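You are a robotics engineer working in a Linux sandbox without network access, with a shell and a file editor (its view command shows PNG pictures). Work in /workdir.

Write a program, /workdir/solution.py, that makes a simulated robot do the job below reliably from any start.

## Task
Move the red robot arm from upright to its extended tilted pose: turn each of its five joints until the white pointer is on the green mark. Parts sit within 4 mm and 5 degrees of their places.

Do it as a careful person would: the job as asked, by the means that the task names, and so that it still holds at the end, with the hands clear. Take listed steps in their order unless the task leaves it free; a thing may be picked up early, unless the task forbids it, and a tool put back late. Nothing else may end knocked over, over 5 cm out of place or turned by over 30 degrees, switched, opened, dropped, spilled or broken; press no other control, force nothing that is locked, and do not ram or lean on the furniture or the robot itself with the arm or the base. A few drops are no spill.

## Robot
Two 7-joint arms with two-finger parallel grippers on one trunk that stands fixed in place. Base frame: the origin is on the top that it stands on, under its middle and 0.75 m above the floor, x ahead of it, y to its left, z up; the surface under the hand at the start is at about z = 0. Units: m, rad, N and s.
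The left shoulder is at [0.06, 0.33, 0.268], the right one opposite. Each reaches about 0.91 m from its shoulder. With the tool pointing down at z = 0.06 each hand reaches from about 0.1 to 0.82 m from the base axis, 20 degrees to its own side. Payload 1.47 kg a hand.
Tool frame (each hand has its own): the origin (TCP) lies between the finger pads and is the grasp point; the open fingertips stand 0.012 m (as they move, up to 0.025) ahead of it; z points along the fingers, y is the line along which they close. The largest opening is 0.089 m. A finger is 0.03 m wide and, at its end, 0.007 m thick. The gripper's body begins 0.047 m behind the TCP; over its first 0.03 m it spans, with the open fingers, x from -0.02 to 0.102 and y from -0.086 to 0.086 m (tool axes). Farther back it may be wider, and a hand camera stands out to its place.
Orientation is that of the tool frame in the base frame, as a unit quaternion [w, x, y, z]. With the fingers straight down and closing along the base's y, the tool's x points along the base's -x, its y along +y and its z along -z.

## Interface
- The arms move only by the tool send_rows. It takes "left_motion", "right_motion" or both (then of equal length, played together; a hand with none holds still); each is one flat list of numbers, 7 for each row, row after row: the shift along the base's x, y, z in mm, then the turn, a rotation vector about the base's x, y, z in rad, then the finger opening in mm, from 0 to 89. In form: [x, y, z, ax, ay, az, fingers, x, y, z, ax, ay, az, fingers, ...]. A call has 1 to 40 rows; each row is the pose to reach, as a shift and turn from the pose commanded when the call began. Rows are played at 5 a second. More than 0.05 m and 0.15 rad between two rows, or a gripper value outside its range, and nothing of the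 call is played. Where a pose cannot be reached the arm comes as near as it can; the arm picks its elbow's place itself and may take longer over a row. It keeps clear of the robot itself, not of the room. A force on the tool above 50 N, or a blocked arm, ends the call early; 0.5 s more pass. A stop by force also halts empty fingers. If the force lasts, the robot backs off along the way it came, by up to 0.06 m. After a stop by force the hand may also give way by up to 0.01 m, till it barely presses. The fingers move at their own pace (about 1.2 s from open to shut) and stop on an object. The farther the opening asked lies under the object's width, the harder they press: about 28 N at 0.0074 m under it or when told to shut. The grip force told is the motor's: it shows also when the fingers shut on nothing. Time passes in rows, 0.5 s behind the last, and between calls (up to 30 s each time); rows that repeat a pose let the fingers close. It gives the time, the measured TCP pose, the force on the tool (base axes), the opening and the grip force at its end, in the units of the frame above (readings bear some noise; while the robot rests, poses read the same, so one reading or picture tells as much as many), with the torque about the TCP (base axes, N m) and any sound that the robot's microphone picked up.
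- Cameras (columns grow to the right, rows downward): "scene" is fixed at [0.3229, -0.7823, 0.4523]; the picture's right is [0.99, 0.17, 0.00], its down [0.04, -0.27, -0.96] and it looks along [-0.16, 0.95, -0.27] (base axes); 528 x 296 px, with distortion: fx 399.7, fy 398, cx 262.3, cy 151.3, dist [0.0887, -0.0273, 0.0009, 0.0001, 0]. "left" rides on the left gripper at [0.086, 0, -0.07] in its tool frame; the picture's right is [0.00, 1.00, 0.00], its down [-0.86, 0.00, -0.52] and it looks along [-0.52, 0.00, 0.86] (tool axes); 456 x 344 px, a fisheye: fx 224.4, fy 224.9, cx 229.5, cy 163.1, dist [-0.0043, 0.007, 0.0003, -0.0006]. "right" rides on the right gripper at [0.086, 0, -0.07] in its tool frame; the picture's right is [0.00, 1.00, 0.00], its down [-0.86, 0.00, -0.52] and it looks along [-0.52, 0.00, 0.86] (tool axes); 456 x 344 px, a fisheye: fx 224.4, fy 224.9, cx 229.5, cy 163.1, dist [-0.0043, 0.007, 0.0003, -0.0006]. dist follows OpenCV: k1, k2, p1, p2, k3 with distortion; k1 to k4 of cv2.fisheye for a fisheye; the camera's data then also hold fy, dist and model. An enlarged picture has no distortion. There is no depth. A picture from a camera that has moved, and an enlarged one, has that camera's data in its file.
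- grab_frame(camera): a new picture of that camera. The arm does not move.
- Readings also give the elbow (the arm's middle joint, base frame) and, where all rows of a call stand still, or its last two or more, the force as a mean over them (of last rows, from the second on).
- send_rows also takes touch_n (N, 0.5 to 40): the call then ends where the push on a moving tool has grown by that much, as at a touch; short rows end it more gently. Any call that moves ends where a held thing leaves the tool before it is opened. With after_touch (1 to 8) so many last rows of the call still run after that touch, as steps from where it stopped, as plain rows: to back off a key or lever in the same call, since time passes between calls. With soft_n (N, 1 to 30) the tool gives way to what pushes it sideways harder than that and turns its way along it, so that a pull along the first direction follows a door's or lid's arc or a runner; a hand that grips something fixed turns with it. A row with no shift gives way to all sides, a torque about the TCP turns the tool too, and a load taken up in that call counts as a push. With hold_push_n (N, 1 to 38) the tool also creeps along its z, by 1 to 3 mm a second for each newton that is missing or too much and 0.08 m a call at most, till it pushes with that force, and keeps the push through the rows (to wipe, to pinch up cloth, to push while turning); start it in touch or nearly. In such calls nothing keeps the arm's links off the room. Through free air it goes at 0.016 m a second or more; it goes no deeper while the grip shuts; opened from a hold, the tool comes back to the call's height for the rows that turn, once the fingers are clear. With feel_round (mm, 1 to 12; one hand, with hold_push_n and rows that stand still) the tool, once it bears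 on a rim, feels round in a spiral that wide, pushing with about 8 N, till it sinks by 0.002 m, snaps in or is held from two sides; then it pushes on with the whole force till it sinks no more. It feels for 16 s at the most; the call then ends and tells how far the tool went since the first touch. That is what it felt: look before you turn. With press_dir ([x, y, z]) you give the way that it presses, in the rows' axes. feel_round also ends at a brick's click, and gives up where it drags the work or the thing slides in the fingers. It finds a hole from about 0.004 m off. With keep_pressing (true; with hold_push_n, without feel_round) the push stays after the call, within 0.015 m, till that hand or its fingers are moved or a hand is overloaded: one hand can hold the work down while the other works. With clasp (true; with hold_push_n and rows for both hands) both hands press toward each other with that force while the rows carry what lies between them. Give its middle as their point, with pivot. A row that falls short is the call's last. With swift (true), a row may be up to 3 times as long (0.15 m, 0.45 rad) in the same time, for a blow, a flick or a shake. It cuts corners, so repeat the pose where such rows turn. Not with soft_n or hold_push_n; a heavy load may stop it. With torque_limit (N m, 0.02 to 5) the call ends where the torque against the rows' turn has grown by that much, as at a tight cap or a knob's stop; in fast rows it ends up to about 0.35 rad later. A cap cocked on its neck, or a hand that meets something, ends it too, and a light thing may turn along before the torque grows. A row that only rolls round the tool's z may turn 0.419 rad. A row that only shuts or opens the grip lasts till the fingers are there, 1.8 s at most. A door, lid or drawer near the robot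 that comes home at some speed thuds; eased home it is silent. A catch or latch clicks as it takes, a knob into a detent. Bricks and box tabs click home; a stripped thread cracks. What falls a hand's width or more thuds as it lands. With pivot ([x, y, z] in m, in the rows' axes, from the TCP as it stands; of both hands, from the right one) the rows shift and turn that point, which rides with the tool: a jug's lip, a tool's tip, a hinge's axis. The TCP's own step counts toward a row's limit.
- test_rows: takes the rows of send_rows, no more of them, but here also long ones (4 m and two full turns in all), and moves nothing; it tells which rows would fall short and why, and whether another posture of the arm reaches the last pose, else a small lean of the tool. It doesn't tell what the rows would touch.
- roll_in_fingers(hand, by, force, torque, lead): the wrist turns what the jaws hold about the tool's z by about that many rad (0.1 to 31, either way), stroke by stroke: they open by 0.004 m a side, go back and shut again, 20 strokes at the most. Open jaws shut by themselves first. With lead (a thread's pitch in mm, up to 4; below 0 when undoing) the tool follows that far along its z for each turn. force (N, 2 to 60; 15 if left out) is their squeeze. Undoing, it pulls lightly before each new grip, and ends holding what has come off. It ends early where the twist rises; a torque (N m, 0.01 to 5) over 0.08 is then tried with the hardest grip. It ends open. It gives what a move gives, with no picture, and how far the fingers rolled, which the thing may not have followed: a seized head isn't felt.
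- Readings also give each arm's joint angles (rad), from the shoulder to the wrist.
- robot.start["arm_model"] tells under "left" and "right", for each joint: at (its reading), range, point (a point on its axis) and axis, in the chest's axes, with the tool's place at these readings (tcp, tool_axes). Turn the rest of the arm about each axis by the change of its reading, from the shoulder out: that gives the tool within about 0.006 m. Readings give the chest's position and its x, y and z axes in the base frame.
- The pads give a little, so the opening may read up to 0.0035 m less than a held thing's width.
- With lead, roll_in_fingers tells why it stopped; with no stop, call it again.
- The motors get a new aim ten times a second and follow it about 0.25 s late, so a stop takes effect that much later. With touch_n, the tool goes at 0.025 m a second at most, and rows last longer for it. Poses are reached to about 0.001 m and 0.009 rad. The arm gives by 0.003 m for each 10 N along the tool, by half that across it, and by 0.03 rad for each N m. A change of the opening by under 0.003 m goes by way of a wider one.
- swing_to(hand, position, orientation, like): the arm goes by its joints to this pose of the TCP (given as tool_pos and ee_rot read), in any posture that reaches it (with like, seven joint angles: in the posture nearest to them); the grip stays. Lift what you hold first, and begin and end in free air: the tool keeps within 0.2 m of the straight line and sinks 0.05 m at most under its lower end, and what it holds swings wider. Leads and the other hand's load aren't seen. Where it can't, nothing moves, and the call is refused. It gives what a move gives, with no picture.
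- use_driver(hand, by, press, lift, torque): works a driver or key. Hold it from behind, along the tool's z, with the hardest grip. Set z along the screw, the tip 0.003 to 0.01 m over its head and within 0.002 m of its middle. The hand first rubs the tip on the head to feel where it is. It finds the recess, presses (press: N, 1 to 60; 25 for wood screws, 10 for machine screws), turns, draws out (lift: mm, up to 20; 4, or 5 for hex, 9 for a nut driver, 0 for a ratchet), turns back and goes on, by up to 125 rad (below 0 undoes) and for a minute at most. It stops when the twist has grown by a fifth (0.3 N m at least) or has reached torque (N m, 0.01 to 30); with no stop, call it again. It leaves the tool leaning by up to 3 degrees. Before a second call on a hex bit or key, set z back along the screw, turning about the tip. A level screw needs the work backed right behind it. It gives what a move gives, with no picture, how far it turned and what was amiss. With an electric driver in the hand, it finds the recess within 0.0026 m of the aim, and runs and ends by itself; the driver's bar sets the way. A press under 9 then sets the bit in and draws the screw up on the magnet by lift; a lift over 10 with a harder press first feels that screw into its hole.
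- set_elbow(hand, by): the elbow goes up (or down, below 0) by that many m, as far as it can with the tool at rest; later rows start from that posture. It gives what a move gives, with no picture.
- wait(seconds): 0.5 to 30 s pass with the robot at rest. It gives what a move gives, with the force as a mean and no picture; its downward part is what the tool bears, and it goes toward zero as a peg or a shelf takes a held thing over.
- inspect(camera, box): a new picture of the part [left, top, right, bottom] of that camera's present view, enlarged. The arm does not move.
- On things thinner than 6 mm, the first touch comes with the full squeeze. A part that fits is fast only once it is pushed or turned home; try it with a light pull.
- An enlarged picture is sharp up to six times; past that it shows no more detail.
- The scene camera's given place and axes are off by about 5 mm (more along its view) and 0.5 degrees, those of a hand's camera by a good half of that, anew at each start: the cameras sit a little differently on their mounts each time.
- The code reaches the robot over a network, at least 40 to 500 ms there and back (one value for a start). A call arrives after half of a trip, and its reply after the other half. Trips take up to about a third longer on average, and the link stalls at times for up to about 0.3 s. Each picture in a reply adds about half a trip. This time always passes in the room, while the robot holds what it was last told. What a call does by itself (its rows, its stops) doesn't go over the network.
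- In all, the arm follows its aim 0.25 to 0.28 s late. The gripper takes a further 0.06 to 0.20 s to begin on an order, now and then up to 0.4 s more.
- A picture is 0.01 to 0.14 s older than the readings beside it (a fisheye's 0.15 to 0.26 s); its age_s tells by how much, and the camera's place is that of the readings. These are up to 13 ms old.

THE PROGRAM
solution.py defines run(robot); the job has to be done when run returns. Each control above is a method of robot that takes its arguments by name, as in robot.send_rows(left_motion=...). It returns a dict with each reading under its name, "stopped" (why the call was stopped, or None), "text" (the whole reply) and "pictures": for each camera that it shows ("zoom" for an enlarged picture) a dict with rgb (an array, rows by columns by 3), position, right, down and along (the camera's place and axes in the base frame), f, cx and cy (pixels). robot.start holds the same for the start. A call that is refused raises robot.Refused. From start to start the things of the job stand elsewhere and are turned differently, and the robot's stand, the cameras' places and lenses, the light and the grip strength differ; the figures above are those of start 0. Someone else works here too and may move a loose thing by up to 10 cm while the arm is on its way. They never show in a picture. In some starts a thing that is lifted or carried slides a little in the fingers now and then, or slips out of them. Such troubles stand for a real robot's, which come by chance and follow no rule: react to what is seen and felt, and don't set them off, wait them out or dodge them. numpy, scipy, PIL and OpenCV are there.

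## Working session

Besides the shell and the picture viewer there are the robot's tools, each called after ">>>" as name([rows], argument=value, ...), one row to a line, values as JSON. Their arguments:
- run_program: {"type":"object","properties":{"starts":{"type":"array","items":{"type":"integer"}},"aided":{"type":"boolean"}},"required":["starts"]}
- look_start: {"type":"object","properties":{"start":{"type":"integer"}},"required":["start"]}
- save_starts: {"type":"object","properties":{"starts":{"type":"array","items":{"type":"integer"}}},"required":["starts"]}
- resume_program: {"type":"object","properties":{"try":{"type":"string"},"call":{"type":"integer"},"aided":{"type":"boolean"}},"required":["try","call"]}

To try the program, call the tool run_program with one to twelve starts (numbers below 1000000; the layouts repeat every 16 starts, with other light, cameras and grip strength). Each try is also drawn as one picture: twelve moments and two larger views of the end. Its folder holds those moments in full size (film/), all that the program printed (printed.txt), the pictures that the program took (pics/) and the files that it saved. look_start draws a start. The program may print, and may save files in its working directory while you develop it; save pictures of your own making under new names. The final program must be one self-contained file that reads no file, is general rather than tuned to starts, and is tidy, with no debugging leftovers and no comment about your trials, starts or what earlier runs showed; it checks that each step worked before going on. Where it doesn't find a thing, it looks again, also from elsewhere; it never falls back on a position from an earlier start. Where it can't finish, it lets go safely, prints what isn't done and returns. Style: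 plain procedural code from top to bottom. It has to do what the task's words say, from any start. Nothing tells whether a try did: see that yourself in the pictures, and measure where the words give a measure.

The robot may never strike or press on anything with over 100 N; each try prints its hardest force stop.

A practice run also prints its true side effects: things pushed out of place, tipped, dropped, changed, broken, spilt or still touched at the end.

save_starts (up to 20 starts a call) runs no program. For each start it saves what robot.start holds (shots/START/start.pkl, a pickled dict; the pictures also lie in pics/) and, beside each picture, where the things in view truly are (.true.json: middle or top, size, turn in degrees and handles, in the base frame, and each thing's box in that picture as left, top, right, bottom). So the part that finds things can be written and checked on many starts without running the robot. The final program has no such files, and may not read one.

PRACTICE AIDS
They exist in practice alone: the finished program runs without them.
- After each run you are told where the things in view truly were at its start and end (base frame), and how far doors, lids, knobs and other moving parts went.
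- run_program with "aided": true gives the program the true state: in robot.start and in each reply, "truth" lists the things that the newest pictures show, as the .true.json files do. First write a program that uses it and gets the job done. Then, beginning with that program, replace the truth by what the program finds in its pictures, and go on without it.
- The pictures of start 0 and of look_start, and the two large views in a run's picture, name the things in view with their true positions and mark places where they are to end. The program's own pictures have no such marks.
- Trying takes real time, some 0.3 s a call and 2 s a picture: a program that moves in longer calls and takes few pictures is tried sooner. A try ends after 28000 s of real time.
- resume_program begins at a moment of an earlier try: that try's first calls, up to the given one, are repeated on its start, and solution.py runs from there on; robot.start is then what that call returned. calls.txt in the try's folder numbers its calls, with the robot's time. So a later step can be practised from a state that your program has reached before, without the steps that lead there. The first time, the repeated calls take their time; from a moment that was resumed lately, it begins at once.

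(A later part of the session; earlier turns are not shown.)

>>> run_program(starts=[20,23,24,25,26,27], aided=true)

```text
start 20: the program ran to its end; ended at 394 s after 211 calls; force stops 0; side effects: none; picture: runs/013_start20/film.png
truly, at the start (base frame, m): robot arm middle [0.227, 0.045, 0.05], turned 10.0 degrees; monitor middle [0.624, 0.027, 0.347], turned to 0.0 degrees (shut -12.0, open 12.0); upper arm middle [0.221, 0.045, 0.209], turned to -0.8 degrees (shut -70.0, open 25.0); forearm middle [0.208, -0.014, 0.268], turned to -0.4 degrees (shut -30.0, open 80.0); wrist middle [0.145, -0.066, 0.265], turned to -0.2 degrees (shut -90.0, open 60.0); system key middle [0.472, -0.044, 0.03], slid to -0.0 (shut 0.0, open 0.004); menu key middle [0.472, -0.068, 0.03], slid to -0.0 (shut 0.0, open 0.004); slash key middle [0.491, -0.041, 0.032], slid to -0.0 (shut 0.0, open 0.004); right shift key middle [0.491, -0.077, 0.032], slid to -0.0 (shut 0.0, open 0.004); quote key middle [0.51, -0.051, 0.033], slid to -0.0 (shut 0.0, open 0.004); dot key middle [0.491, -0.022, 0.032], slid to -0.0 (shut 0.0, open 0.004); right alt key middle [0.472, -0.02, 0.03], slid to -0.0 (shut 0.0, open 0.004); semicolon key middle [0.51, -0.032, 0.033], slid to -0.0 (shut 0.0, open 0.004); right ctrl key middle [0.472, -0.091, 0.03], slid to -0.0 (shut 0.0, open 0.004); enter key middle [0.51, -0.082, 0.033], slid to -0.0 (shut 0.0, open 0.004); open bracket key middle [0.529, -0.046, 0.034], slid to -0.0 (shut 0.0, open 0.004)
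truly, at the end (base frame, m): robot arm middle [0.238, 0.037, 0.05], turned 18.0 degrees; upper door latch middle [0.429, -0.365, 0.184], turned to 0.0 degrees (shut 0.0, open 90.0); forearm middle [0.12, -0.024, 0.26], turned to 50.3 degrees (shut -30.0, open 80.0)
truly, parts that move: monitor turns from -12 (shut) to 12 (open) degrees: 0 at the start, 0 to 0 on the way, 0 at the end; upper arm turns from -70 (shut) to 25 (open) degrees: -0.8 at the start, -34.1 to -0.8 on the way, -34.1 at the end; forearm turns from -30 (shut) to 80 (open) degrees: -0.4 at the start, -2.4 to 50.4 on the way, 50.3 at the end; wrist turns from -90 (shut) to 60 (open) degrees: -0.2 at the start, -53.2 to 0.6 on the way, -53.2 at the end; system key slides from 0 (shut) to 4 (open) mm: -0 at the start, -0 to -0 on the way, -0 at the end; menu key slides from 0 (shut) to 4 (open) mm: -0 at the start, -0 to -0 on the way, -0 at the end; slash key slides from 0 (shut) to 4 (open) mm: -0 at the start, -0 to -0 on the way, -0 at the end; right shift key slides from 0 (shut) to 4 (open) mm: -0 at the start, -0 to -0 on the way, -0 at the end
PUSH right [ 33.8 -43.4  21. ] [-0.3  1.   0. ] 0.028 total [11.4 -8.1] 8.5 room 21
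ORDER 4 4 3 2 1 room 21
   #165 t319 swing_to right [0.2182, 0.0671, 0.3353] F[-0.1, -0.3, 0.3] open 0.0688 q[ 1.8 -0.  -0.5  1.7 -0.2  1.6 -0.6] like-miss 0.32  
ORDER 0 room 20
cpu 56 wall 314
['LOOK True b [240.1  38.8  14.9] tilt [ 0.  -1.6] yaw 198.4 q [ -0.1 -34.2  50.8 -53.2  90.6] marks [  0.  -35.   49.5 -54.   91. ] [2 2 2 2 2] sd [0.4 0.2 0.2 0.3 1.3]']

start 23: the program ran to its end; ended at 267 s after 189 calls; force stops 0; side effects: none; picture: runs/013_start23/film.png
truly, at the start (base frame, m): robot arm middle [0.195, 0.138, 0.051], turned 73.0 degrees; gripper middle [0.28, -0.023, 0.27], turned to -0.0 degrees (shut -30.0, open 150.0); wrist middle [0.258, 0.02, 0.27], turned to -0.1 degrees (shut -90.0, open 60.0); forearm middle [0.241, 0.1, 0.271], turned to -0.4 degrees (shut -30.0, open 80.0); upper arm middle [0.194, 0.137, 0.21], turned to -0.0 degrees (shut -70.0, open 25.0); monitor middle [0.624, 0.127, 0.347], turned to 0.0 degrees (shut -12.0, open 12.0); arm turret middle [0.178, 0.129, 0.121], turned to 45.0 degrees (shut -100.0, open 100.0); crumpled tissue middle [0.328, 0.547, 0.014]; charging plug middle [0.482, 0.537, 0.015], turned -148.0 degrees; phone middle [0.359, 0.459, 0.004], turned -81.0 degrees; earbud case middle [0.497, 0.514, 0.015], turned -148.0 degrees; tissue middle [0.339, 0.47, 0.0]; upper door latch middle [0.429, -0.265, 0.184], turned to 0.0 degrees (shut 0.0, open 90.0); spare plug middle [0.458, 0.491, 0.003], turned -115.0 degrees; phone middle [0.457, 0.583, 0.006], turned -60.0 degrees; earbud case lid middle [0.514, 0.486, 0.016], turned to -0.0 degrees (shut 0.0, open 100.0)
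truly, at the end (base frame, m): robot arm middle [0.195, 0.138, 0.051], turned 73.0 degrees; upper door latch middle [0.429, -0.265, 0.184], turned to 0.0 degrees (shut 0.0, open 90.0); gripper middle [0.124, -0.088, 0.248], turned to 90.0 degrees (shut -30.0, open 150.0); upper arm middle [0.183, 0.101, 0.198], turned to -34.1 degrees (shut -70.0, open 25.0); lamp head middle [0.434, -0.098, 0.678], turned to 0.0 degrees (shut -25.0, open 25.0); wrist middle [0.137, -0.051, 0.278], turned to -54.9 degrees (shut -90.0, open 60.0); arm turret middle [0.177, 0.144, 0.121], turned to -0.4 degrees (shut -100.0, open 100.0); forearm middle [0.179, 0.011, 0.266], turned to 52.0 degrees (shut -30.0, open 80.0)
truly, parts that move: gripper turns from -30 (shut) to 150 (open) degrees: -0 at the start, -0.1 to 90.6 on the way, 90 at the end; wrist turns from -90 (shut) to 60 (open) degrees: -0.1 at the start, -54.9 to 1.1 on the way, -54.9 at the end; forearm turns from -30 (shut) to 80 (open) degrees: -0.4 at the start, -1.3 to 52 on the way, 52 at the end; upper arm turns from -70 (shut) to 25 (open) degrees: -0 at the start, -34.1 to 0.5 on the way, -34.1 at the end; monitor turns from -12 (shut) to 12 (open) degrees: 0 at the start, 0 to 0 on the way, 0 at the end; arm turret turns from -100 (shut) to 100 (open) degrees: 45 at the start, -0.4 to 45.5 on the way, -0.4 at the end; upper door latch turns from 0 (shut) to 90 (open) degrees: 0 at the start, 0 to 0 on the way, 0 at the end; earbud case lid turns from 0 (shut) to 100 (open) degrees: -0 at the start, -0 to -0 on the way, -0 at the end
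ORDER 4 4 0 3 1 2 room 121
ORDER 0 2 room 120
cpu 55 wall 270
['LOOK True b [196.4 137.6  17.3] tilt [-0.  -0.1] yaw 252.6 q [ -0.3 -34.1  52.  -54.7  90.6] marks [  0.  -34.5  50.  -55.   90. ] [2 2 2 2 2] sd [0.3 0.2 0.2 0.3 1.1]']

start 24: the program ran to its end; ended at 313 s after 217 calls; force stops 0; side effects: none; picture: runs/013_start24/film.png
truly, at the start (base frame, m): robot arm middle [0.2, 0.053, 0.05], turned 113.0 degrees; gripper middle [0.362, -0.015, 0.272], turned to -0.0 degrees (shut -30.0, open 150.0); wrist middle [0.317, 0.004, 0.272], turned to -0.2 degrees (shut -90.0, open 60.0); forearm middle [0.252, 0.053, 0.271], turned to -0.4 degrees (shut -30.0, open 80.0); monitor middle [0.624, 0.027, 0.347], turned to 0.0 degrees (shut -12.0, open 12.0); upper arm middle [0.194, 0.051, 0.209], turned to -0.9 degrees (shut -70.0, open 25.0); monitor power button middle [0.602, -0.203, 0.213], slid to -0.0 (shut 0.0, open 0.002); earbud case middle [0.497, 0.414, 0.015], turned -148.0 degrees; charging plug middle [0.482, 0.437, 0.015], turned -148.0 degrees; spare plug middle [0.458, 0.39, 0.003], turned -115.0 degrees; phone middle [0.359, 0.359, 0.004], turned -81.0 degrees; earbud case lid middle [0.514, 0.386, 0.016], turned to -0.0 degrees (shut 0.0, open 100.0); crumpled tissue middle [0.328, 0.447, 0.014]; tissue middle [0.339, 0.37, 0.0]; arm turret middle [0.19, 0.035, 0.12], turned to 45.2 degrees (shut -100.0, open 100.0); stepper motor middle [0.58, 0.43, 0.019], turned -38.0 degrees
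truly, at the end (base frame, m): robot arm middle [0.199, 0.053, 0.05], turned 113.0 degrees; gripper middle [0.28, -0.165, 0.242], turned to 91.6 degrees (shut -30.0, open 150.0); wrist middle [0.266, -0.131, 0.273], turned to -55.7 degrees (shut -90.0, open 60.0); upper door latch middle [0.429, -0.365, 0.184], turned to 0.0 degrees (shut 0.0, open 90.0); forearm middle [0.259, -0.055, 0.265], turned to 49.2 degrees (shut -30.0, open 80.0)
truly, parts that move: gripper turns from -30 (shut) to 150 (open) degrees: -0 at the start, -0 to 91.7 on the way, 91.6 at the end; wrist turns from -90 (shut) to 60 (open) degrees: -0.2 at the start, -55.7 to -0.2 on the way, -55.7 at the end; forearm turns from -30 (shut) to 80 (open) degrees: -0.4 at the start, -1.6 to 49.2 on the way, 49.2 at the end; monitor turns from -12 (shut) to 12 (open) degrees: 0 at the start, 0 to 0 on the way, 0 at the end; upper arm turns from -70 (shut) to 25 (open) degrees: -0.9 at the start, -34.3 to -0.4 on the way, -33.8 at the end; monitor power button slides from 0 (shut) to 2 (open) mm: -0 at the start, -0 to -0 on the way, -0 at the end; earbud case lid turns from 0 (shut) to 100 (open) degrees: -0 at the start, -0 to -0 on the way, -0 at the end; arm turret turns from -100 (shut) to 100 (open) degrees: 45.2 at the start, -1.3 to 45.2 on the way, -1.3 at the end
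ORDER 4 4 0 3 3 1 2 room 170
cpu 65 wall 303
['LOOK True b [200.2  53.3  16.3] tilt [ 0.3 -2.5] yaw 293.3 q [ -1.1 -33.8  48.8 -55.3  90.5] marks [  0.  -35.   50.  -54.5  90. ] [2 2 2 2 2] sd [0.3 0.2 0.2 0.3 0.8]']

start 25: the program ran to its end; ended at 360 s after 251 calls; force stops 0; side effects: none; picture: runs/013_start25/film.png
truly, at the start (base frame, m): robot arm middle [0.198, 0.097, 0.051], turned 117.0 degrees; gripper middle [0.371, 0.041, 0.27], turned to -0.0 degrees (shut -30.0, open 150.0); wrist middle [0.325, 0.057, 0.27], turned to -0.1 degrees (shut -90.0, open 60.0); forearm middle [0.257, 0.102, 0.271], turned to -0.4 degrees (shut -30.0, open 80.0); upper arm middle [0.197, 0.096, 0.21], turned to -0.0 degrees (shut -70.0, open 25.0); monitor middle [0.624, 0.077, 0.347], turned to 0.0 degrees (shut -12.0, open 12.0); arm turret middle [0.192, 0.079, 0.121], turned to 45.0 degrees (shut -100.0, open 100.0); phone middle [0.359, 0.409, 0.004], turned -81.0 degrees; right alt key middle [0.472, 0.03, 0.03], slid to -0.0 (shut 0.0, open 0.004); system key middle [0.472, 0.006, 0.03], slid to -0.0 (shut 0.0, open 0.004); monitor power button middle [0.602, -0.152, 0.213], slid to -0.0 (shut 0.0, open 0.002); space key middle [0.471, 0.102, 0.031], slid to -0.0 (shut 0.0, open 0.004); tissue middle [0.339, 0.42, 0.0]; comma key middle [0.491, 0.047, 0.032], slid to -0.0 (shut 0.0, open 0.004); letter m key middle [0.491, 0.066, 0.032], slid to -0.0 (shut 0.0, open 0.004); dot key middle [0.491, 0.028, 0.032], slid to -0.0 (shut 0.0, open 0.004)
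truly, at the end (base frame, m): robot arm middle [0.198, 0.097, 0.051], turned 117.0 degrees; upper door latch middle [0.429, -0.315, 0.184], turned to 0.0 degrees (shut 0.0, open 90.0); gripper middle [0.304, -0.116, 0.24], turned to 90.2 degrees (shut -30.0, open 150.0); wrist middle [0.288, -0.082, 0.271], turned to -55.6 degrees (shut -90.0, open 60.0); upper arm middle [0.215, 0.061, 0.197], turned to -35.2 degrees (shut -70.0, open 25.0); forearm middle [0.275, -0.007, 0.262], turned to 50.8 degrees (shut -30.0, open 80.0)
truly, parts that move: gripper turns from -30 (shut) to 150 (open) degrees: -0 at the start, -0 to 90.5 on the way, 90.2 at the end; wrist turns from -90 (shut) to 60 (open) degrees: -0.1 at the start, -58.1 to 1 on the way, -55.6 at the end; forearm turns from -30 (shut) to 80 (open) degrees: -0.4 at the start, -1.2 to 50.8 on the way, 50.8 at the end; upper arm turns from -70 (shut) to 25 (open) degrees: -0 at the start, -35.2 to -0 on the way, -35.2 at the end; monitor turns from -12 (shut) to 12 (open) degrees: 0 at the start, 0 to 0 on the way, 0 at the end; arm turret turns from -100 (shut) to 100 (open) degrees: 45 at the start, -0.5 to 45.3 on the way, -0.5 at the end; right alt key slides from 0 (shut) to 4 (open) mm: -0 at the start, -0 to -0 on the way, -0 at the end; system key slides from 0 (shut) to 4 (open) mm: -0 at the start, -0 to -0 on the way, -0 at the end
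   #28 t52 swing_to left [0.1657, 0.1583, 0.3508] F[-0.5, -0.6, 0.8] open 0.0889 q[ 0.6 -1.5  0.2  2.7  0.3  1.4  3. ] like-miss 0.45  
ORDER 4 4 0 3 3 1 2 room 178
ORDER 2 room 177
ORDER 3 room 177
cpu 78 wall 336
['LOOK True b [196.4  97.5  17.5] tilt [0.1 0.1] yaw 296.8 q [ -0.4 -35.1  50.8 -55.3  90.1] marks [  0.  -35.   50.  -55.5  89.5] [2 2 2 2 2] sd [0.3 0.2 0.2 0.4 0.9]']

start 26: the program ran to its end; ended at 284 s after 167 calls; force stops 0; side effects: none; picture: runs/013_start26/film.png
truly, at the start (base frame, m): robot arm middle [0.211, -0.02, 0.051], turned 32.0 degrees; gripper middle [0.171, -0.197, 0.27], turned to -0.0 degrees (shut -30.0, open 150.0); wrist middle [0.183, -0.15, 0.27], turned to -0.1 degrees (shut -90.0, open 60.0); forearm middle [0.221, -0.079, 0.271], turned to -0.4 degrees (shut -30.0, open 80.0); upper arm middle [0.21, -0.02, 0.21], turned to -0.0 degrees (shut -70.0, open 25.0); monitor middle [0.624, -0.073, 0.347], turned to 0.0 degrees (shut -12.0, open 12.0); upper door latch middle [0.429, -0.465, 0.184], turned to 0.0 degrees (shut 0.0, open 90.0); arm turret middle [0.193, -0.016, 0.121], turned to 45.0 degrees (shut -100.0, open 100.0); left arrow key middle [0.472, -0.218, 0.03], slid to -0.0 (shut 0.0, open 0.004); down arrow key middle [0.472, -0.237, 0.03], slid to -0.0 (shut 0.0, open 0.004); right ctrl key middle [0.472, -0.191, 0.03], slid to -0.0 (shut 0.0, open 0.004); right arrow key middle [0.472, -0.256, 0.03], slid to -0.0 (shut 0.0, open 0.004); menu key middle [0.472, -0.168, 0.03], slid to -0.0 (shut 0.0, open 0.004); up arrow key middle [0.491, -0.236, 0.032], slid to -0.0 (shut 0.0, open 0.004); system key middle [0.472, -0.144, 0.03], slid to -0.0 (shut 0.0, open 0.004);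 right shift key middle [0.491, -0.177, 0.032], slid to -0.0 (shut 0.0, open 0.004)
truly, at the end (base frame, m): robot arm middle [0.211, -0.02, 0.051], turned 32.0 degrees; upper door latch middle [0.429, -0.465, 0.184], turned to 0.0 degrees (shut 0.0, open 90.0); forearm middle [0.116, -0.106, 0.263], turned to 49.8 degrees (shut -30.0, open 80.0); wrist middle [0.043, -0.126, 0.272], turned to -55.3 degrees (shut -90.0, open 60.0); gripper middle [0.011, -0.145, 0.241], turned to 91.1 degrees (shut -30.0, open 150.0); upper arm middle [0.178, -0.04, 0.198], turned to -34.1 degrees (shut -70.0, open 25.0)
truly, parts that move: gripper turns from -30 (shut) to 150 (open) degrees: -0 at the start, -0 to 91.1 on the way, 91.1 at the end; wrist turns from -90 (shut) to 60 (open) degrees: -0.1 at the start, -55.3 to 0 on the way, -55.3 at the end; forearm turns from -30 (shut) to 80 (open) degrees: -0.4 at the start, -1.4 to 49.8 on the way, 49.8 at the end; upper arm turns from -70 (shut) to 25 (open) degrees: -0 at the start, -34.3 to 0.1 on the way, -34.1 at the end; monitor turns from -12 (shut) to 12 (open) degrees: 0 at the start, 0 to 0 on the way, 0 at the end; upper door latch turns from 0 (shut) to 90 (open) degrees: 0 at the start, 0 to 0 on the way, 0 at the end; arm turret turns from -100 (shut) to 100 (open) degrees: 45 at the start, -0.3 to 45.1 on the way, -0.2 at the end; left arrow key slides from 0 (shut) to 4 (open) mm: -0 at the start, -0 to -0 on the way, -0 at the end
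ORDER 4 4 0 3 1 2 room 87
cpu 46 wall 247
['LOOK True b [211.1 -19.2  16.9] tilt [-0.1 -0.1] yaw 212.5 q [ -0.3 -34.3  50.2 -54.9  91.1] marks [  0. -35.  50. -54.  91.] [2 2 2 2 2] sd [0.4 0.2 0.2 0.3 1.2]']

start 27: the program ran to its end; ended at 231 s after 158 calls; force stops 0; side effects: none; picture: runs/013_start27/film.png
truly, at the start (base frame, m): robot arm middle [0.193, -0.012, 0.05], turned -131.0 degrees; monitor middle [0.574, 0.077, 0.347], turned to 0.0 degrees (shut -12.0, open 12.0); wrist middle [0.18, 0.12, 0.27], turned to -0.1 degrees (shut -90.0, open 60.0); gripper middle [0.178, 0.168, 0.27], turned to 0.0 degrees (shut -30.0, open 150.0); forearm middle [0.164, 0.04, 0.27], turned to -0.2 degrees (shut -30.0, open 80.0); monitor power button middle [0.552, -0.152, 0.213], slid to -0.0 (shut 0.0, open 0.002); upper door latch middle [0.379, -0.315, 0.184], turned to 0.0 degrees (shut 0.0, open 90.0); upper arm middle [0.193, -0.013, 0.209], turned to -0.2 degrees (shut -70.0, open 25.0); arm turret middle [0.211, -0.011, 0.12], turned to 45.0 degrees (shut -100.0, open 100.0); space key middle [0.421, 0.102, 0.031], slid to -0.0 (shut 0.0, open 0.004); letter b key middle [0.44, 0.104, 0.032], slid to -0.0 (shut 0.0, open 0.004); letter v key middle [0.44, 0.123, 0.032], slid to -0.0 (shut 0.0, open 0.004); letter n key middle [0.44, 0.085, 0.032], slid to -0.0 (shut 0.0, open 0.004); letter c key middle [0.44, 0.142, 0.032], slid to -0.0 (shut 0.0, open 0.004); letter m key middle [0.441, 0.066, 0.032], slid to -0.0 (shut 0.0, open 0.004); letter g key middle [0.459, 0.114, 0.033], slid to -0.0 (shut 0.0, open 0.004)
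truly, at the end (base frame, m): robot arm middle [0.193, -0.012, 0.05], turned -131.0 degrees; upper door latch middle [0.379, -0.315, 0.184], turned to 0.0 degrees (shut 0.0, open 90.0); wrist middle [0.325, 0.134, 0.271], turned to -55.8 degrees (shut -90.0, open 60.0); gripper middle [0.351, 0.161, 0.239], turned to 90.8 degrees (shut -30.0, open 150.0); forearm middle [0.26, 0.095, 0.263], turned to 48.7 degrees (shut -30.0, open 80.0); lamp arm middle [0.642, -0.246, 0.517], turned to 0.0 degrees (shut -10.0, open 30.0)
truly, parts that move: monitor turns from -12 (shut) to 12 (open) degrees: 0 at the start, 0 to 0 on the way, 0 at the end; wrist turns from -90 (shut) to 60 (open) degrees: -0.1 at the start, -55.8 to 0.9 on the way, -55.8 at the end; gripper turns from -30 (shut) to 150 (open) degrees: 0 at the start, 0 to 91 on the way, 90.8 at the end; forearm turns from -30 (shut) to 80 (open) degrees: -0.2 at the start, -1 to 48.7 on the way, 48.7 at the end; monitor power button slides from 0 (shut) to 2 (open) mm: -0 at the start, -0 to -0 on the way, -0 at the end; upper door latch turns from 0 (shut) to 90 (open) degrees: 0 at the start, 0 to 0 on the way, 0 at the end; upper arm turns from -70 (shut) to 25 (open) degrees: -0.2 at the start, -34.5 to -0.1 on the way, -34.5 at the end; arm turret turns from -100 (shut) to 100 (open) degrees: 45 at the start, -1.7 to 45 on the way, -1.7 at the end
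ORDER 4 4 0 3 1 2 room 186
cpu 46 wall 232
['LOOK True b [194.2 -11.3  17. ] tilt [ 0.7 -0.4] yaw 49.1 q [ -1.5 -34.6  48.9 -55.7  91.6] marks [  0.  -35.   50.  -55.5  90.5] [2 2 2 2 2] sd [0.3 0.2 0.2 0.3 1.1]']
```

>>> run_program(starts=[29,31,32,33,34,35,44,46], aided=true)

```text
start 29: the program ran to its end; ended at 381 s after 267 calls; force stops 0; side effects: none; picture: runs/014_start29/film.png
truly, at the start (base frame, m): robot arm middle [0.307, 0.021, 0.051], turned 77.0 degrees; gripper middle [0.404, -0.133, 0.27], turned to -0.0 degrees (shut -30.0, open 150.0); wrist middle [0.379, -0.091, 0.27], turned to -0.1 degrees (shut -90.0, open 60.0); forearm middle [0.356, -0.013, 0.271], turned to -0.4 degrees (shut -30.0, open 80.0); upper arm middle [0.306, 0.021, 0.21], turned to -0.0 degrees (shut -70.0, open 25.0); monitor middle [0.624, -0.073, 0.347], turned to 0.0 degrees (shut -12.0, open 12.0); arm turret middle [0.291, 0.011, 0.121], turned to 45.0 degrees (shut -100.0, open 100.0); monitor power button middle [0.602, -0.303, 0.213], slid to -0.0 (shut 0.0, open 0.002); ctrl key middle [0.471, 0.071, 0.03], slid to -0.0 (shut 0.0, open 0.004); phone middle [0.359, 0.259, 0.004], turned -81.0 degrees; shift key middle [0.49, 0.061, 0.032], slid to -0.0 (shut 0.0, open 0.004); earbud case lid middle [0.514, 0.286, 0.016], turned to -0.0 degrees (shut 0.0, open 100.0); spare plug middle [0.458, 0.29, 0.003], turned -115.0 degrees; caps lock key middle [0.509, 0.066, 0.033], slid to -0.0 (shut 0.0, open 0.004); earbud case middle [0.497, 0.314, 0.015], turned -148.0 degrees; menu key middle [0.472, -0.168, 0.03], slid to -0.0 (shut 0.0, open 0.004)
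truly, at the end (base frame, m): robot arm middle [0.307, 0.021, 0.051], turned 77.0 degrees; gripper middle [0.261, -0.21, 0.239], turned to 90.0 degrees (shut -30.0, open 150.0); wrist middle [0.269, -0.175, 0.27], turned to -55.0 degrees (shut -90.0, open 60.0); upper door latch middle [0.429, -0.465, 0.184], turned to 0.0 degrees (shut 0.0, open 90.0); forearm middle [0.305, -0.107, 0.262], turned to 48.6 degrees (shut -30.0, open 80.0); monitor power button middle [0.602, -0.303, 0.213], slid to -0.0 (shut 0.0, open 0.002)
truly, parts that move: gripper turns from -30 (shut) to 150 (open) degrees: -0 at the start, -0.1 to 91.8 on the way, 90 at the end; wrist turns from -90 (shut) to 60 (open) degrees: -0.1 at the start, -57.4 to -0.1 on the way, -55 at the end; forearm turns from -30 (shut) to 80 (open) degrees: -0.4 at the start, -1 to 48.6 on the way, 48.6 at the end; upper arm turns from -70 (shut) to 25 (open) degrees: -0 at the start, -34.1 to 1.1 on the way, -34.1 at the end; monitor turns from -12 (shut) to 12 (open) degrees: 0 at the start, 0 to 0 on the way, 0 at the end; arm turret turns from -100 (shut) to 100 (open) degrees: 45 at the start, 0.7 to 45.5 on the way, 1.3 at the end; monitor power button slides from 0 (shut) to 2 (open) mm: -0 at the start, -0 to -0 on the way, -0 at the end; ctrl key slides from 0 (shut) to 4 (open) mm: -0 at the start, -0 to -0 on the way, -0 at the end
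ORDER 4 4 0 3 3 1 2 room 163
ORDER 3 room 152
ORDER 4 room 152
cpu 81 wall 411
['LOOK True b [307.5  21.9  17.4] tilt [0.1 0. ] yaw 257.4 q [  1.2 -33.9  48.4 -54.8  90.6] marks [  0.  -34.5  49.5 -54.5  90. ] [2 2 2 2 2] sd [0.3 0.2 0.2 0.3 1.1]']

start 31: the program ran to its end; ended at 260 s after 176 calls; force stops 0; side effects: none; picture: runs/014_start31/film.png
truly, at the start (base frame, m): robot arm middle [0.217, -0.058, 0.051], turned 30.0 degrees; upper door latch middle [0.429, -0.565, 0.184], turned to 0.0 degrees (shut 0.0, open 90.0); forearm middle [0.225, -0.117, 0.271], turned to -0.4 degrees (shut -30.0, open 80.0); upper arm middle [0.216, -0.057, 0.21], turned to -0.0 degrees (shut -70.0, open 25.0); wrist middle [0.184, -0.187, 0.27], turned to -0.1 degrees (shut -90.0, open 60.0); computer side door middle [0.562, -0.572, 0.106], turned to 0.0 degrees (shut 0.0, open 50.0); monitor middle [0.624, -0.173, 0.347], turned to 0.0 degrees (shut -12.0, open 12.0); right arrow key middle [0.472, -0.356, 0.03], slid to -0.0 (shut 0.0, open 0.004); down arrow key middle [0.472, -0.337, 0.03], slid to -0.0 (shut 0.0, open 0.004); up arrow key middle [0.491, -0.337, 0.032], slid to -0.0 (shut 0.0, open 0.004); page down key middle [0.529, -0.355, 0.034], slid to -0.0 (shut 0.0, open 0.004); lamp arm middle [0.692, -0.496, 0.517], turned to 0.0 degrees (shut -10.0, open 30.0); page up key middle [0.548, -0.355, 0.036], slid to -0.0 (shut 0.0, open 0.004); left arrow key middle [0.472, -0.318, 0.03], slid to -0.0 (shut 0.0, open 0.004); end key middle [0.529, -0.336, 0.034], slid to -0.0 (shut 0.0, open 0.004); arm turret middle [0.198, -0.053, 0.121], turned to 45.0 degrees (shut -100.0, open 100.0)
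truly, at the end (base frame, m): robot arm middle [0.217, -0.058, 0.051], turned 30.0 degrees; forearm middle [0.119, -0.14, 0.264], turned to 50.0 degrees (shut -30.0, open 80.0); wrist middle [0.045, -0.158, 0.273], turned to -54.8 degrees (shut -90.0, open 60.0); upper door latch middle [0.429, -0.565, 0.184], turned to 0.0 degrees (shut 0.0, open 90.0); gripper middle [0.012, -0.176, 0.243], turned to 91.3 degrees (shut -30.0, open 150.0); upper arm middle [0.182, -0.076, 0.198], turned to -34.1 degrees (shut -70.0, open 25.0); monitor power button middle [0.602, -0.403, 0.213], slid to -0.0 (shut 0.0, open 0.002); monitor middle [0.624, -0.173, 0.347], turned to 0.0 degrees (shut -12.0, open 12.0)
truly, parts that move: upper door latch turns from 0 (shut) to 90 (open) degrees: 0 at the start, 0 to 0 on the way, 0 at the end; forearm turns from -30 (shut) to 80 (open) degrees: -0.4 at the start, -0.8 to 50 on the way, 50 at the end; upper arm turns from -70 (shut) to 25 (open) degrees: -0 at the start, -34.2 to 0.2 on the way, -34.1 at the end; wrist turns from -90 (shut) to 60 (open) degrees: -0.1 at the start, -54.8 to -0.1 on the way, -54.8 at the end; computer side door turns from 0 (shut) to 50 (open) degrees: 0 at the start, 0 to 0 on the way, 0 at the end; monitor turns from -12 (shut) to 12 (open) degrees: 0 at the start, 0 to 0 on the way, 0 at the end; right arrow key slides from 0 (shut) to 4 (open) mm: -0 at the start, -0 to -0 on the way, -0 at the end; down arrow key slides from 0 (shut) to 4 (open) mm: -0 at the start, -0 to -0 on the way, -0 at the end
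ORDER 4 4 0 3 1 2 room 57
   #168 t251 swing_to left [0.2494, 0.3839, 0.4693] F[-0.3, 0.2, -0.4] open 0.0438 q[ 0.5 -0.9 -0.5  1.9 -0.1  2.   1.7] like-miss 0.60  
cpu 53 wall 272
['LOOK True b [217.8 -57.4  16.6] tilt [-0.1 -0.3] yaw 211.4 q [ -1.3 -34.1  50.6 -55.   91.7] marks [ -2.5 -35.   50.5 -55.   90.5] [2 2 2 2 2] sd [0.4 0.2 0.2 0.3 1.1]']

start 32: the program ran to its end; ended at 257 s after 186 calls; force stops 0; side effects: none; picture: runs/014_start32/film.png
truly, at the start (base frame, m): robot arm middle [0.203, -0.025, 0.051], turned 93.0 degrees; gripper middle [0.338, -0.147, 0.27], turned to -0.0 degrees (shut -30.0, open 150.0); wrist middle [0.303, -0.114, 0.27], turned to -0.1 degrees (shut -90.0, open 60.0); forearm middle [0.259, -0.045, 0.271], turned to -0.4 degrees (shut -30.0, open 80.0); upper arm middle [0.202, -0.026, 0.21], turned to -0.0 degrees (shut -70.0, open 25.0); monitor middle [0.624, 0.027, 0.347], turned to 0.0 degrees (shut -12.0, open 12.0); upper door latch middle [0.429, -0.365, 0.184], turned to 0.0 degrees (shut 0.0, open 90.0); arm turret middle [0.19, -0.039, 0.121], turned to 45.0 degrees (shut -100.0, open 100.0); alt key middle [0.471, 0.123, 0.03], slid to -0.0 (shut 0.0, open 0.004); function key middle [0.471, 0.147, 0.03], slid to -0.0 (shut 0.0, open 0.004); letter x key middle [0.49, 0.111, 0.032], slid to -0.0 (shut 0.0, open 0.004); space key middle [0.471, 0.052, 0.031], slid to -0.0 (shut 0.0, open 0.004); ctrl key middle [0.471, 0.171, 0.03], slid to -0.0 (shut 0.0, open 0.004); letter z key middle [0.49, 0.13, 0.032], slid to -0.0 (shut 0.0, open 0.004); letter c key middle [0.49, 0.092, 0.032], slid to -0.0 (shut 0.0, open 0.004); letter v key middle [0.49, 0.073, 0.032], slid to -0.0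 (shut 0.0, open 0.004)
truly, at the end (base frame, m): robot arm middle [0.203, -0.025, 0.051], turned 93.0 degrees; wrist middle [0.219, -0.225, 0.265], turned to -54.9 degrees (shut -90.0, open 60.0); gripper middle [0.22, -0.261, 0.232], turned to 90.3 degrees (shut -30.0, open 150.0); forearm middle [0.235, -0.151, 0.26], turned to 46.9 degrees (shut -30.0, open 80.0); upper door latch middle [0.429, -0.365, 0.184], turned to 0.0 degrees (shut 0.0, open 90.0); upper arm middle [0.205, -0.064, 0.198], turned to -34.4 degrees (shut -70.0, open 25.0)
truly, parts that move: gripper turns from -30 (shut) to 150 (open) degrees: -0 at the start, -0.5 to 90.7 on the way, 90.3 at the end; wrist turns from -90 (shut) to 60 (open) degrees: -0.1 at the start, -54.9 to 1.3 on the way, -54.9 at the end; forearm turns from -30 (shut) to 80 (open) degrees: -0.4 at the start, -0.7 to 46.9 on the way, 46.9 at the end; upper arm turns from -70 (shut) to 25 (open) degrees: -0 at the start, -34.6 to -0 on the way, -34.4 at the end; monitor turns from -12 (shut) to 12 (open) degrees: 0 at the start, 0 to 0 on the way, 0 at the end; upper door latch turns from 0 (shut) to 90 (open) degrees: 0 at the start, 0 to 0 on the way, 0 at the end; arm turret turns from -100 (shut) to 100 (open) degrees: 45 at the start, 1 to 45.4 on the way, 1 at the end; alt key slides from 0 (shut) to 4 (open) mm: -0 at the start, -0 to -0 on the way, -0 at the end
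ORDER 4 4 0 3 3 1 2 room 109
ORDER  room 103
ORDER  room 103
cpu 61 wall 311
['LOOK True b [204.1 -25.6  16.9] tilt [ 0.1 -0.1] yaw 273.2 q [  1.  -34.5  46.9 -54.5  92.2] marks [  0.  -35.   49.5 -54.   90. ] [2 2 2 2 2] sd [0.3 0.2 0.2 0.3 0.9]']

start 33: the program ran to its end; ended at 301 s after 219 calls; force stops 0; side effects: none; picture: runs/014_start33/film.png
truly, at the start (base frame, m): robot arm middle [0.24, 0.019, 0.051], turned 165.0 degrees; gripper middle [0.397, 0.111, 0.27], turned to -0.0 degrees (shut -30.0, open 150.0); wrist middle [0.354, 0.088, 0.27], turned to -0.1 degrees (shut -90.0, open 60.0); forearm middle [0.276, 0.067, 0.271], turned to -0.4 degrees (shut -30.0, open 80.0); upper arm middle [0.24, 0.018, 0.21], turned to -0.0 degrees (shut -70.0, open 25.0); monitor middle [0.624, 0.027, 0.347], turned to 0.0 degrees (shut -12.0, open 12.0); upper door latch middle [0.429, -0.365, 0.184], turned to 0.0 degrees (shut 0.0, open 90.0); arm turret middle [0.249, 0.003, 0.121], turned to 45.0 degrees (shut -100.0, open 100.0); right arrow key middle [0.472, -0.156, 0.03], slid to -0.0 (shut 0.0, open 0.004); lamp arm middle [0.692, -0.296, 0.517], turned to 0.0 degrees (shut -10.0, open 30.0); down arrow key middle [0.472, -0.137, 0.03], slid to -0.0 (shut 0.0, open 0.004); left arrow key middle [0.472, -0.118, 0.03], slid to -0.0 (shut 0.0, open 0.004); right ctrl key middle [0.472, -0.091, 0.03], slid to -0.0 (shut 0.0, open 0.004); up arrow key middle [0.491, -0.136, 0.032], slid to -0.0 (shut 0.0, open 0.004); menu key middle [0.472, -0.068, 0.03], slid to -0.0 (shut 0.0, open 0.004); function key middle [0.471, 0.147, 0.03], slid to -0.0 (shut 0.0, open 0.004)
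truly, at the end (base frame, m): robot arm middle [0.24, 0.019, 0.051], turned 165.0 degrees; upper door latch middle [0.429, -0.365, 0.184], turned to 0.0 degrees (shut 0.0, open 90.0); forearm middle [0.368, 0.009, 0.262], turned to 49.0 degrees (shut -30.0, open 80.0); wrist middle [0.433, -0.031, 0.27], turned to -55.5 degrees (shut -90.0, open 60.0)
truly, parts that move: gripper turns from -30 (shut) to 150 (open) degrees: -0 at the start, -0.4 to 90.6 on the way, 90.1 at the end; wrist turns from -90 (shut) to 60 (open) degrees: -0.1 at the start, -55.5 to -0.1 on the way, -55.5 at the end; forearm turns from -30 (shut) to 80 (open) degrees: -0.4 at the start, -1.4 to 49 on the way, 49 at the end; upper arm turns from -70 (shut) to 25 (open) degrees: -0 at the start, -34.3 to 0.3 on the way, -34.3 at the end; monitor turns from -12 (shut) to 12 (open) degrees: 0 at the start, 0 to 0 on the way, 0 at the end; upper door latch turns from 0 (shut) to 90 (open) degrees: 0 at the start, 0 to 0 on the way, 0 at the end; arm turret turns from -100 (shut) to 100 (open) degrees: 45 at the start, -0.6 to 45.2 on the way, -0.2 at the end; right arrow key slides from 0 (shut) to 4 (open) mm: -0 at the start, -0 to -0 on the way, -0 at the end
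ORDER 4 4 0 3 3 1 2 room 247
cpu 62 wall 336
['LOOK True b [240.9  19.6  16.7] tilt [ 0.1 -0.1] yaw 345.5 q [ -0.2 -34.5  49.7 -55.8  90.5] marks [  0.  -35.   50.  -54.5  90.5] [2 2 2 2 2] sd [0.3 0.2 0.3 0.4 1.2]']

start 34: the program ran to its end; ended at 307 s after 239 calls; force stops 0; side effects: none; picture: runs/014_start34/film.png
truly, at the start (base frame, m): robot arm middle [0.253, 0.104, 0.051], turned 86.0 degrees; wrist middle [0.34, 0.004, 0.27], turned to -0.1 degrees (shut -90.0, open 60.0); gripper middle [0.371, -0.034, 0.27], turned to -0.0 degrees (shut -30.0, open 150.0); forearm middle [0.306, 0.078, 0.271], turned to -0.4 degrees (shut -30.0, open 80.0); monitor middle [0.574, 0.077, 0.347], turned to 0.0 degrees (shut -12.0, open 12.0); upper arm middle [0.252, 0.104, 0.21], turned to -0.0 degrees (shut -70.0, open 25.0); motor shaft middle [0.48, 0.502, 0.046], turned to 0.0 degrees (shut 0.0, open 360.0); arm turret middle [0.238, 0.092, 0.121], turned to 45.0 degrees (shut -100.0, open 100.0); charging plug middle [0.432, 0.487, 0.015], turned -148.0 degrees; earbud case middle [0.447, 0.464, 0.015], turned -148.0 degrees; stepper motor middle [0.53, 0.48, 0.019], turned -38.0 degrees; earbud case lid middle [0.464, 0.436, 0.016], turned to -0.0 degrees (shut 0.0, open 100.0); phone middle [0.407, 0.533, 0.006], turned -60.0 degrees; spare plug middle [0.408, 0.44, 0.003], turned -115.0 degrees; crumpled tissue middle [0.278, 0.497, 0.014]; spare lead middle [0.46, 0.629, 0.017]
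truly, at the end (base frame, m): robot arm middle [0.253, 0.104, 0.051], turned 86.0 degrees; upper door latch middle [0.379, -0.315, 0.184], turned to 0.0 degrees (shut 0.0, open 90.0); gripper middle [0.233, -0.13, 0.233], turned to 91.4 degrees (shut -30.0, open 150.0); wrist middle [0.237, -0.095, 0.267], turned to -57.1 degrees (shut -90.0, open 60.0); forearm middle [0.265, -0.025, 0.261], turned to 48.2 degrees (shut -30.0, open 80.0); lamp arm middle [0.642, -0.246, 0.517], turned to 0.0 degrees (shut -10.0, open 30.0); upper arm middle [0.248, 0.065, 0.198], turned to -34.7 degrees (shut -70.0, open 25.0); arm turret middle [0.234, 0.106, 0.121], turned to -0.4 degrees (shut -100.0, open 100.0)
truly, parts that move: wrist turns from -90 (shut) to 60 (open) degrees: -0.1 at the start, -68.9 to 0.5 on the way, -57.1 at the end; gripper turns from -30 (shut) to 150 (open) degrees: -0 at the start, -0 to 91.7 on the way, 91.4 at the end; forearm turns from -30 (shut) to 80 (open) degrees: -0.4 at the start, -2.2 to 48.2 on the way, 48.2 at the end; monitor turns from -12 (shut) to 12 (open) degrees: 0 at the start, 0 to 0 on the way, 0 at the end; upper arm turns from -70 (shut) to 25 (open) degrees: -0 at the start, -34.8 to 1.2 on the way, -34.7 at the end; motor shaft turns from 0 (shut) to 360 (open) degrees: 0 at the start, 0 to 0 on the way, 0 at the end; arm turret turns from -100 (shut) to 100 (open) degrees: 45 at the start, -0.4 to 45 on the way, -0.4 at the end; earbud case lid turns from 0 (shut) to 100 (open) degrees: -0 at the start, -0 to -0 on the way, -0 at the end
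ORDER 4 4 0 3 1 2 room 186
ORDER 3 1 2 room 174
ORDER 3 room 176
cpu 80 wall 369
['LOOK True b [252.1 103.9  17. ] tilt [-0.  -0.1] yaw 265.8 q [ -0.5 -34.7  48.2 -57.   91.8] marks [  0. -35.  50. -56.  91.] [2 2 2 2 2] sd [0.3 0.2 0.2 0.4 0.9]']

start 35: the program ran to its end; ended at 348 s after 207 calls; force stops 0; side effects: none; picture: runs/014_start35/film.png
truly, at the start (base frame, m): robot arm middle [0.213, 0.09, 0.051], turned -138.0 degrees; gripper middle [0.224, 0.271, 0.27], turned to -0.0 degrees (shut -30.0, open 150.0); wrist middle [0.22, 0.223, 0.27], turned to -0.1 degrees (shut -90.0, open 60.0); upper arm middle [0.214, 0.09, 0.21], turned to -0.0 degrees (shut -70.0, open 25.0); monitor middle [0.624, 0.127, 0.347], turned to 0.0 degrees (shut -12.0, open 12.0); forearm middle [0.194, 0.146, 0.271], turned to -0.4 degrees (shut -30.0, open 80.0); ctrl key middle [0.471, 0.271, 0.03], slid to -0.0 (shut 0.0, open 0.004); monitor power button middle [0.602, -0.103, 0.213], slid to -0.0 (shut 0.0, open 0.002); function key middle [0.471, 0.247, 0.03], slid to -0.0 (shut 0.0, open 0.004); shift key middle [0.49, 0.261, 0.032], slid to -0.0 (shut 0.0, open 0.004); caps lock key middle [0.509, 0.266, 0.033], slid to -0.0 (shut 0.0, open 0.004); alt key middle [0.471, 0.223, 0.03], slid to -0.0 (shut 0.0, open 0.004); letter z key middle [0.49, 0.23, 0.032], slid to -0.0 (shut 0.0, open 0.004); tab key middle [0.528, 0.268, 0.035], slid to -0.0 (shut 0.0, open 0.004); letter a key middle [0.509, 0.24, 0.033], slid to -0.0 (shut 0.0, open 0.004); arm turret middle [0.232, 0.088, 0.121], turned to 45.0 degrees (shut -100.0, open 100.0)
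truly, at the end (base frame, m): robot arm middle [0.213, 0.09, 0.051], turned -138.0 degrees; wrist middle [0.363, 0.22, 0.275], turned to -53.9 degrees (shut -90.0, open 60.0); forearm middle [0.293, 0.189, 0.265], turned to 50.3 degrees (shut -30.0, open 80.0); gripper middle [0.393, 0.244, 0.245], turned to 91.3 degrees (shut -30.0, open 150.0); upper door latch middle [0.429, -0.265, 0.184], turned to 0.0 degrees (shut 0.0, open 90.0); upper arm middle [0.243, 0.114, 0.198], turned to -33.9 degrees (shut -70.0, open 25.0); lamp head middle [0.434, -0.098, 0.678], turned to 0.0 degrees (shut -25.0, open 25.0)
truly, parts that move: gripper turns from -30 (shut) to 150 (open) degrees: -0 at the start, -0.2 to 91.3 on the way, 91.3 at the end; wrist turns from -90 (shut) to 60 (open) degrees: -0.1 at the start, -56.9 to 1.1 on the way, -53.9 at the end; upper arm turns from -70 (shut) to 25 (open) degrees: -0 at the start, -33.9 to -0 on the way, -33.9 at the end; monitor turns from -12 (shut) to 12 (open) degrees: 0 at the start, 0 to 0 on the way, 0 at the end; forearm turns from -30 (shut) to 80 (open) degrees: -0.4 at the start, -1.5 to 50.4 on the way, 50.3 at the end; ctrl key slides from 0 (shut) to 4 (open) mm: -0 at the start, -0 to -0 on the way, -0 at the end; monitor power button slides from 0 (shut) to 2 (open) mm: -0 at the start, -0 to -0 on the way, -0 at the end; function key slides from 0 (shut) to 4 (open) mm: -0 at the start, -0 to -0 on the way, -0 at the end
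ORDER 4 4 0 3 1 2 room 193
ORDER 3 1 2 room 193
ORDER 3 room 194
   #178 t308 swing_to left [0.19, 0.1607, 0.4038] F[-0.6, -0.2, 0.2] open 0.0438 q[-0.5 -1.4 -0.   2.6  1.   2.   0.1] like-miss 1.38  
cpu 59 wall 326
['LOOK True b [212.2  89.1  16.9] tilt [-0.1  0.2] yaw 41.5 q [ -0.9 -33.7  50.3 -53.6  91.9] marks [  0.  -35.   50.  -54.   90.5] [2 2 2 2 2] sd [0.4 0.2 0.2 0.3 0.9]']

start 44: the program ran to its end; ended at 385 s after 182 calls; force stops 1, the hardest at 50 N; side effects: none; picture: runs/014_start44/film.png
truly, at the start (base frame, m): robot arm middle [0.161, -0.013, 0.05], turned 71.0 degrees; gripper middle [0.225, -0.178, 0.271], turned to -0.0 degrees (shut -30.0, open 150.0); wrist middle [0.205, -0.134, 0.271], turned to -0.2 degrees (shut -90.0, open 60.0); forearm middle [0.191, -0.054, 0.271], turned to -0.3 degrees (shut -30.0, open 80.0); monitor middle [0.574, -0.023, 0.347], turned to 0.0 degrees (shut -12.0, open 12.0); upper door latch middle [0.379, -0.415, 0.184], turned to 0.0 degrees (shut 0.0, open 90.0); upper arm middle [0.149, -0.014, 0.208], turned to -0.5 degrees (shut -70.0, open 25.0); right arrow key middle [0.422, -0.206, 0.03], slid to -0.0 (shut 0.0, open 0.004); down arrow key middle [0.422, -0.187, 0.03], slid to -0.0 (shut 0.0, open 0.004); left arrow key middle [0.422, -0.168, 0.03], slid to -0.0 (shut 0.0, open 0.004); up arrow key middle [0.441, -0.187, 0.032], slid to -0.0 (shut 0.0, open 0.004); right ctrl key middle [0.422, -0.141, 0.03], slid to -0.0 (shut 0.0, open 0.004); menu key middle [0.422, -0.118, 0.03], slid to -0.0 (shut 0.0, open 0.004); right shift key middle [0.441, -0.127, 0.032], slid to -0.0 (shut 0.0, open 0.004); ctrl key middle [0.421, 0.121, 0.03], slid to -0.0 (shut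 0.0, open 0.004); page down key middle [0.479, -0.205, 0.034], slid to -0.0 (shut 0.0, open 0.004)
truly, at the end (base frame, m): robot arm middle [0.19, 0.029, 0.051], turned 82.0 degrees; upper door latch middle [0.379, -0.415, 0.184], turned to 0.0 degrees (shut 0.0, open 90.0); gripper middle [0.142, -0.066, 0.339], turned to 90.8 degrees (shut -30.0, open 150.0); wrist middle [0.164, -0.025, 0.326], turned to -16.7 degrees (shut -90.0, open 60.0); forearm middle [0.215, 0.026, 0.288], turned to 7.1 degrees (shut -30.0, open 80.0); upper arm middle [0.203, 0.055, 0.204], turned to 25.0 degrees (shut -70.0, open 25.0)
truly, parts that move: gripper turns from -30 (shut) to 150 (open) degrees: -0 at the start, -1 to 90.9 on the way, 90.8 at the end; wrist turns from -90 (shut) to 60 (open) degrees: -0.2 at the start, -56.8 to 0.5 on the way, -16.7 at the end; forearm turns from -30 (shut) to 80 (open) degrees: -0.3 at the start, -1.4 to 42.9 on the way, 7.1 at the end; monitor turns from -12 (shut) to 12 (open) degrees: 0 at the start, 0 to 0 on the way, 0 at the end; upper door latch turns from 0 (shut) to 90 (open) degrees: 0 at the start, 0 to 0 on the way, 0 at the end; upper arm turns from -70 (shut) to 25 (open) degrees: -0.5 at the start, -1.1 to 25 on the way, 25 at the end; right arrow key slides from 0 (shut) to 4 (open) mm: -0 at the start, -0 to -0 on the way, -0 at the end; down arrow key slides from 0 (shut) to 4 (open) mm: -0 at the start, -0 to -0 on the way, -0 at the end
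PUSH left [54.5 -7.6 21. ] [-1.  -0.3  0. ] 0.028 total [ 1.7 20.2] -2.2 room 4
PUSH left [54.6  6.8 21. ] [-0.9 -0.5  0. ] 0.013 total [ 0.4 27.5] -2.9 room 11
ORDER 4 4 3 1 2 room 11
   #142 t218 swing_to right [0.2456, 0.0335, 0.2635] F[-7.8, -7.6, -6.3] open 0.0722 q[ 0.8 -0.6 -0.   2.8  1.7  0.8  0.9] like-miss 2.10 STOP stopped (right hand): the f
LOOK False b [165.6  14.3  15.9] tilt [ 0.4 -4.2] yaw 248.0 q [  0.4  -1.1  -1.2 -54.4  91.1] marks [ -0.5 -34.5  50.  -55.   90.5] [2 2 2 2 2] sd [1.8 1.8 1.8 1.8 2. ]
Stopped: the red arm was not found
Not done: the shoulder is 33 degrees off its mark.
Not done: the elbow is 51 degrees off its mark.
cpu 190 wall 477
['LOOK False b [165.6  14.3  15.9] tilt [ 0.4 -4.2] yaw 248.0 q [  0.4  -1.1  -1.2 -54.4  91.1] marks [ -0.5 -34.5  50.  -55.   90.5] [2 2 2 2 2] sd [1.8 1.8 1.8 1.8 2. ]']

start 46: the program ran to its end; ended at 329 s after 202 calls; force stops 0; side effects: none; picture: runs/014_start46/film.png
truly, at the start (base frame, m): robot arm middle [0.197, -0.076, 0.051], turned 143.0 degrees; upper door latch middle [0.429, -0.465, 0.184], turned to 0.0 degrees (shut 0.0, open 90.0); monitor middle [0.624, -0.073, 0.347], turned to 0.0 degrees (shut -12.0, open 12.0); gripper middle [0.378, -0.051, 0.27], turned to -0.0 degrees (shut -30.0, open 150.0); wrist middle [0.329, -0.057, 0.27], turned to -0.1 degrees (shut -90.0, open 60.0); computer side door middle [0.562, -0.472, 0.106], turned to 0.0 degrees (shut 0.0, open 50.0); forearm middle [0.249, -0.046, 0.271], turned to -0.4 degrees (shut -30.0, open 80.0); monitor power button middle [0.602, -0.303, 0.213], slid to -0.0 (shut 0.0, open 0.002); lower door latch middle [0.429, -0.465, 0.031], turned to -0.0 degrees (shut 0.0, open 90.0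); computer middle [0.567, -0.542, 0.101], turned -92.0 degrees; two key middle [0.547, 0.035, 0.036], slid to -0.0 (shut 0.0, open 0.004); letter q key middle [0.528, 0.045, 0.034], slid to -0.0 (shut 0.0, open 0.004); letter w key middle [0.528, 0.026, 0.034], slid to -0.0 (shut 0.0, open 0.004); one key middle [0.547, 0.054, 0.036], slid to -0.0 (shut 0.0, open 0.004); three key middle [0.547, 0.016, 0.036], slid to -0.0 (shut 0.0, open 0.004); letter a key middle [0.509, 0.04, 0.033], slid to -0.0 (shut 0.0, open 0.004)
truly, at the end (base frame, m): robot arm middle [0.197, -0.076, 0.051], turned 143.0 degrees; wrist middle [0.357, -0.192, 0.272], turned to -56.9 degrees (shut -90.0, open 60.0); gripper middle [0.386, -0.215, 0.24], turned to 90.2 degrees (shut -30.0, open 150.0); forearm middle [0.312, -0.132, 0.264], turned to 48.7 degrees (shut -30.0, open 80.0); upper door latch middle [0.429, -0.465, 0.184], turned to 0.0 degrees (shut 0.0, open 90.0); upper arm middle [0.228, -0.1, 0.199], turned to -33.5 degrees (shut -70.0, open 25.0); lamp arm middle [0.692, -0.396, 0.517], turned to 0.0 degrees (shut -10.0, open 30.0)
truly, parts that move: upper door latch turns from 0 (shut) to 90 (open) degrees: 0 at the start, 0 to 0 on the way, 0 at the end; monitor turns from -12 (shut) to 12 (open) degrees: 0 at the start, 0 to 0 on the way, 0 at the end; gripper turns from -30 (shut) to 150 (open) degrees: -0 at the start, -0 to 90.7 on the way, 90.2 at the end; wrist turns from -90 (shut) to 60 (open) degrees: -0.1 at the start, -56.9 to 0.2 on the way, -56.9 at the end; computer side door turns from 0 (shut) to 50 (open) degrees: 0 at the start, 0 to 0 on the way, 0 at the end; forearm turns from -30 (shut) to 80 (open) degrees: -0.4 at the start, -2.2 to 48.7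 on the way, 48.7 at the end; monitor power button slides from 0 (shut) to 2 (open) mm: -0 at the start, -0 to -0 on the way, -0 at the end; lower door latch turns from 0 (shut) to 90 (open) degrees: -0 at the start, -0 to -0 on the way, -0 at the end
ORDER 4 4 0 3 3 1 2 room 197
cpu 65 wall 341
['LOOK True b [197.  -74.9  15.9] tilt [0.1 0. ] yaw 322.9 q [  0.8 -33.4  48.7 -56.8  90.1] marks [  0.  -35.   49.5 -56.   90. ] [2 2 2 2 2] sd [0.3 0.2 0.2 0.4 1.2]']
```

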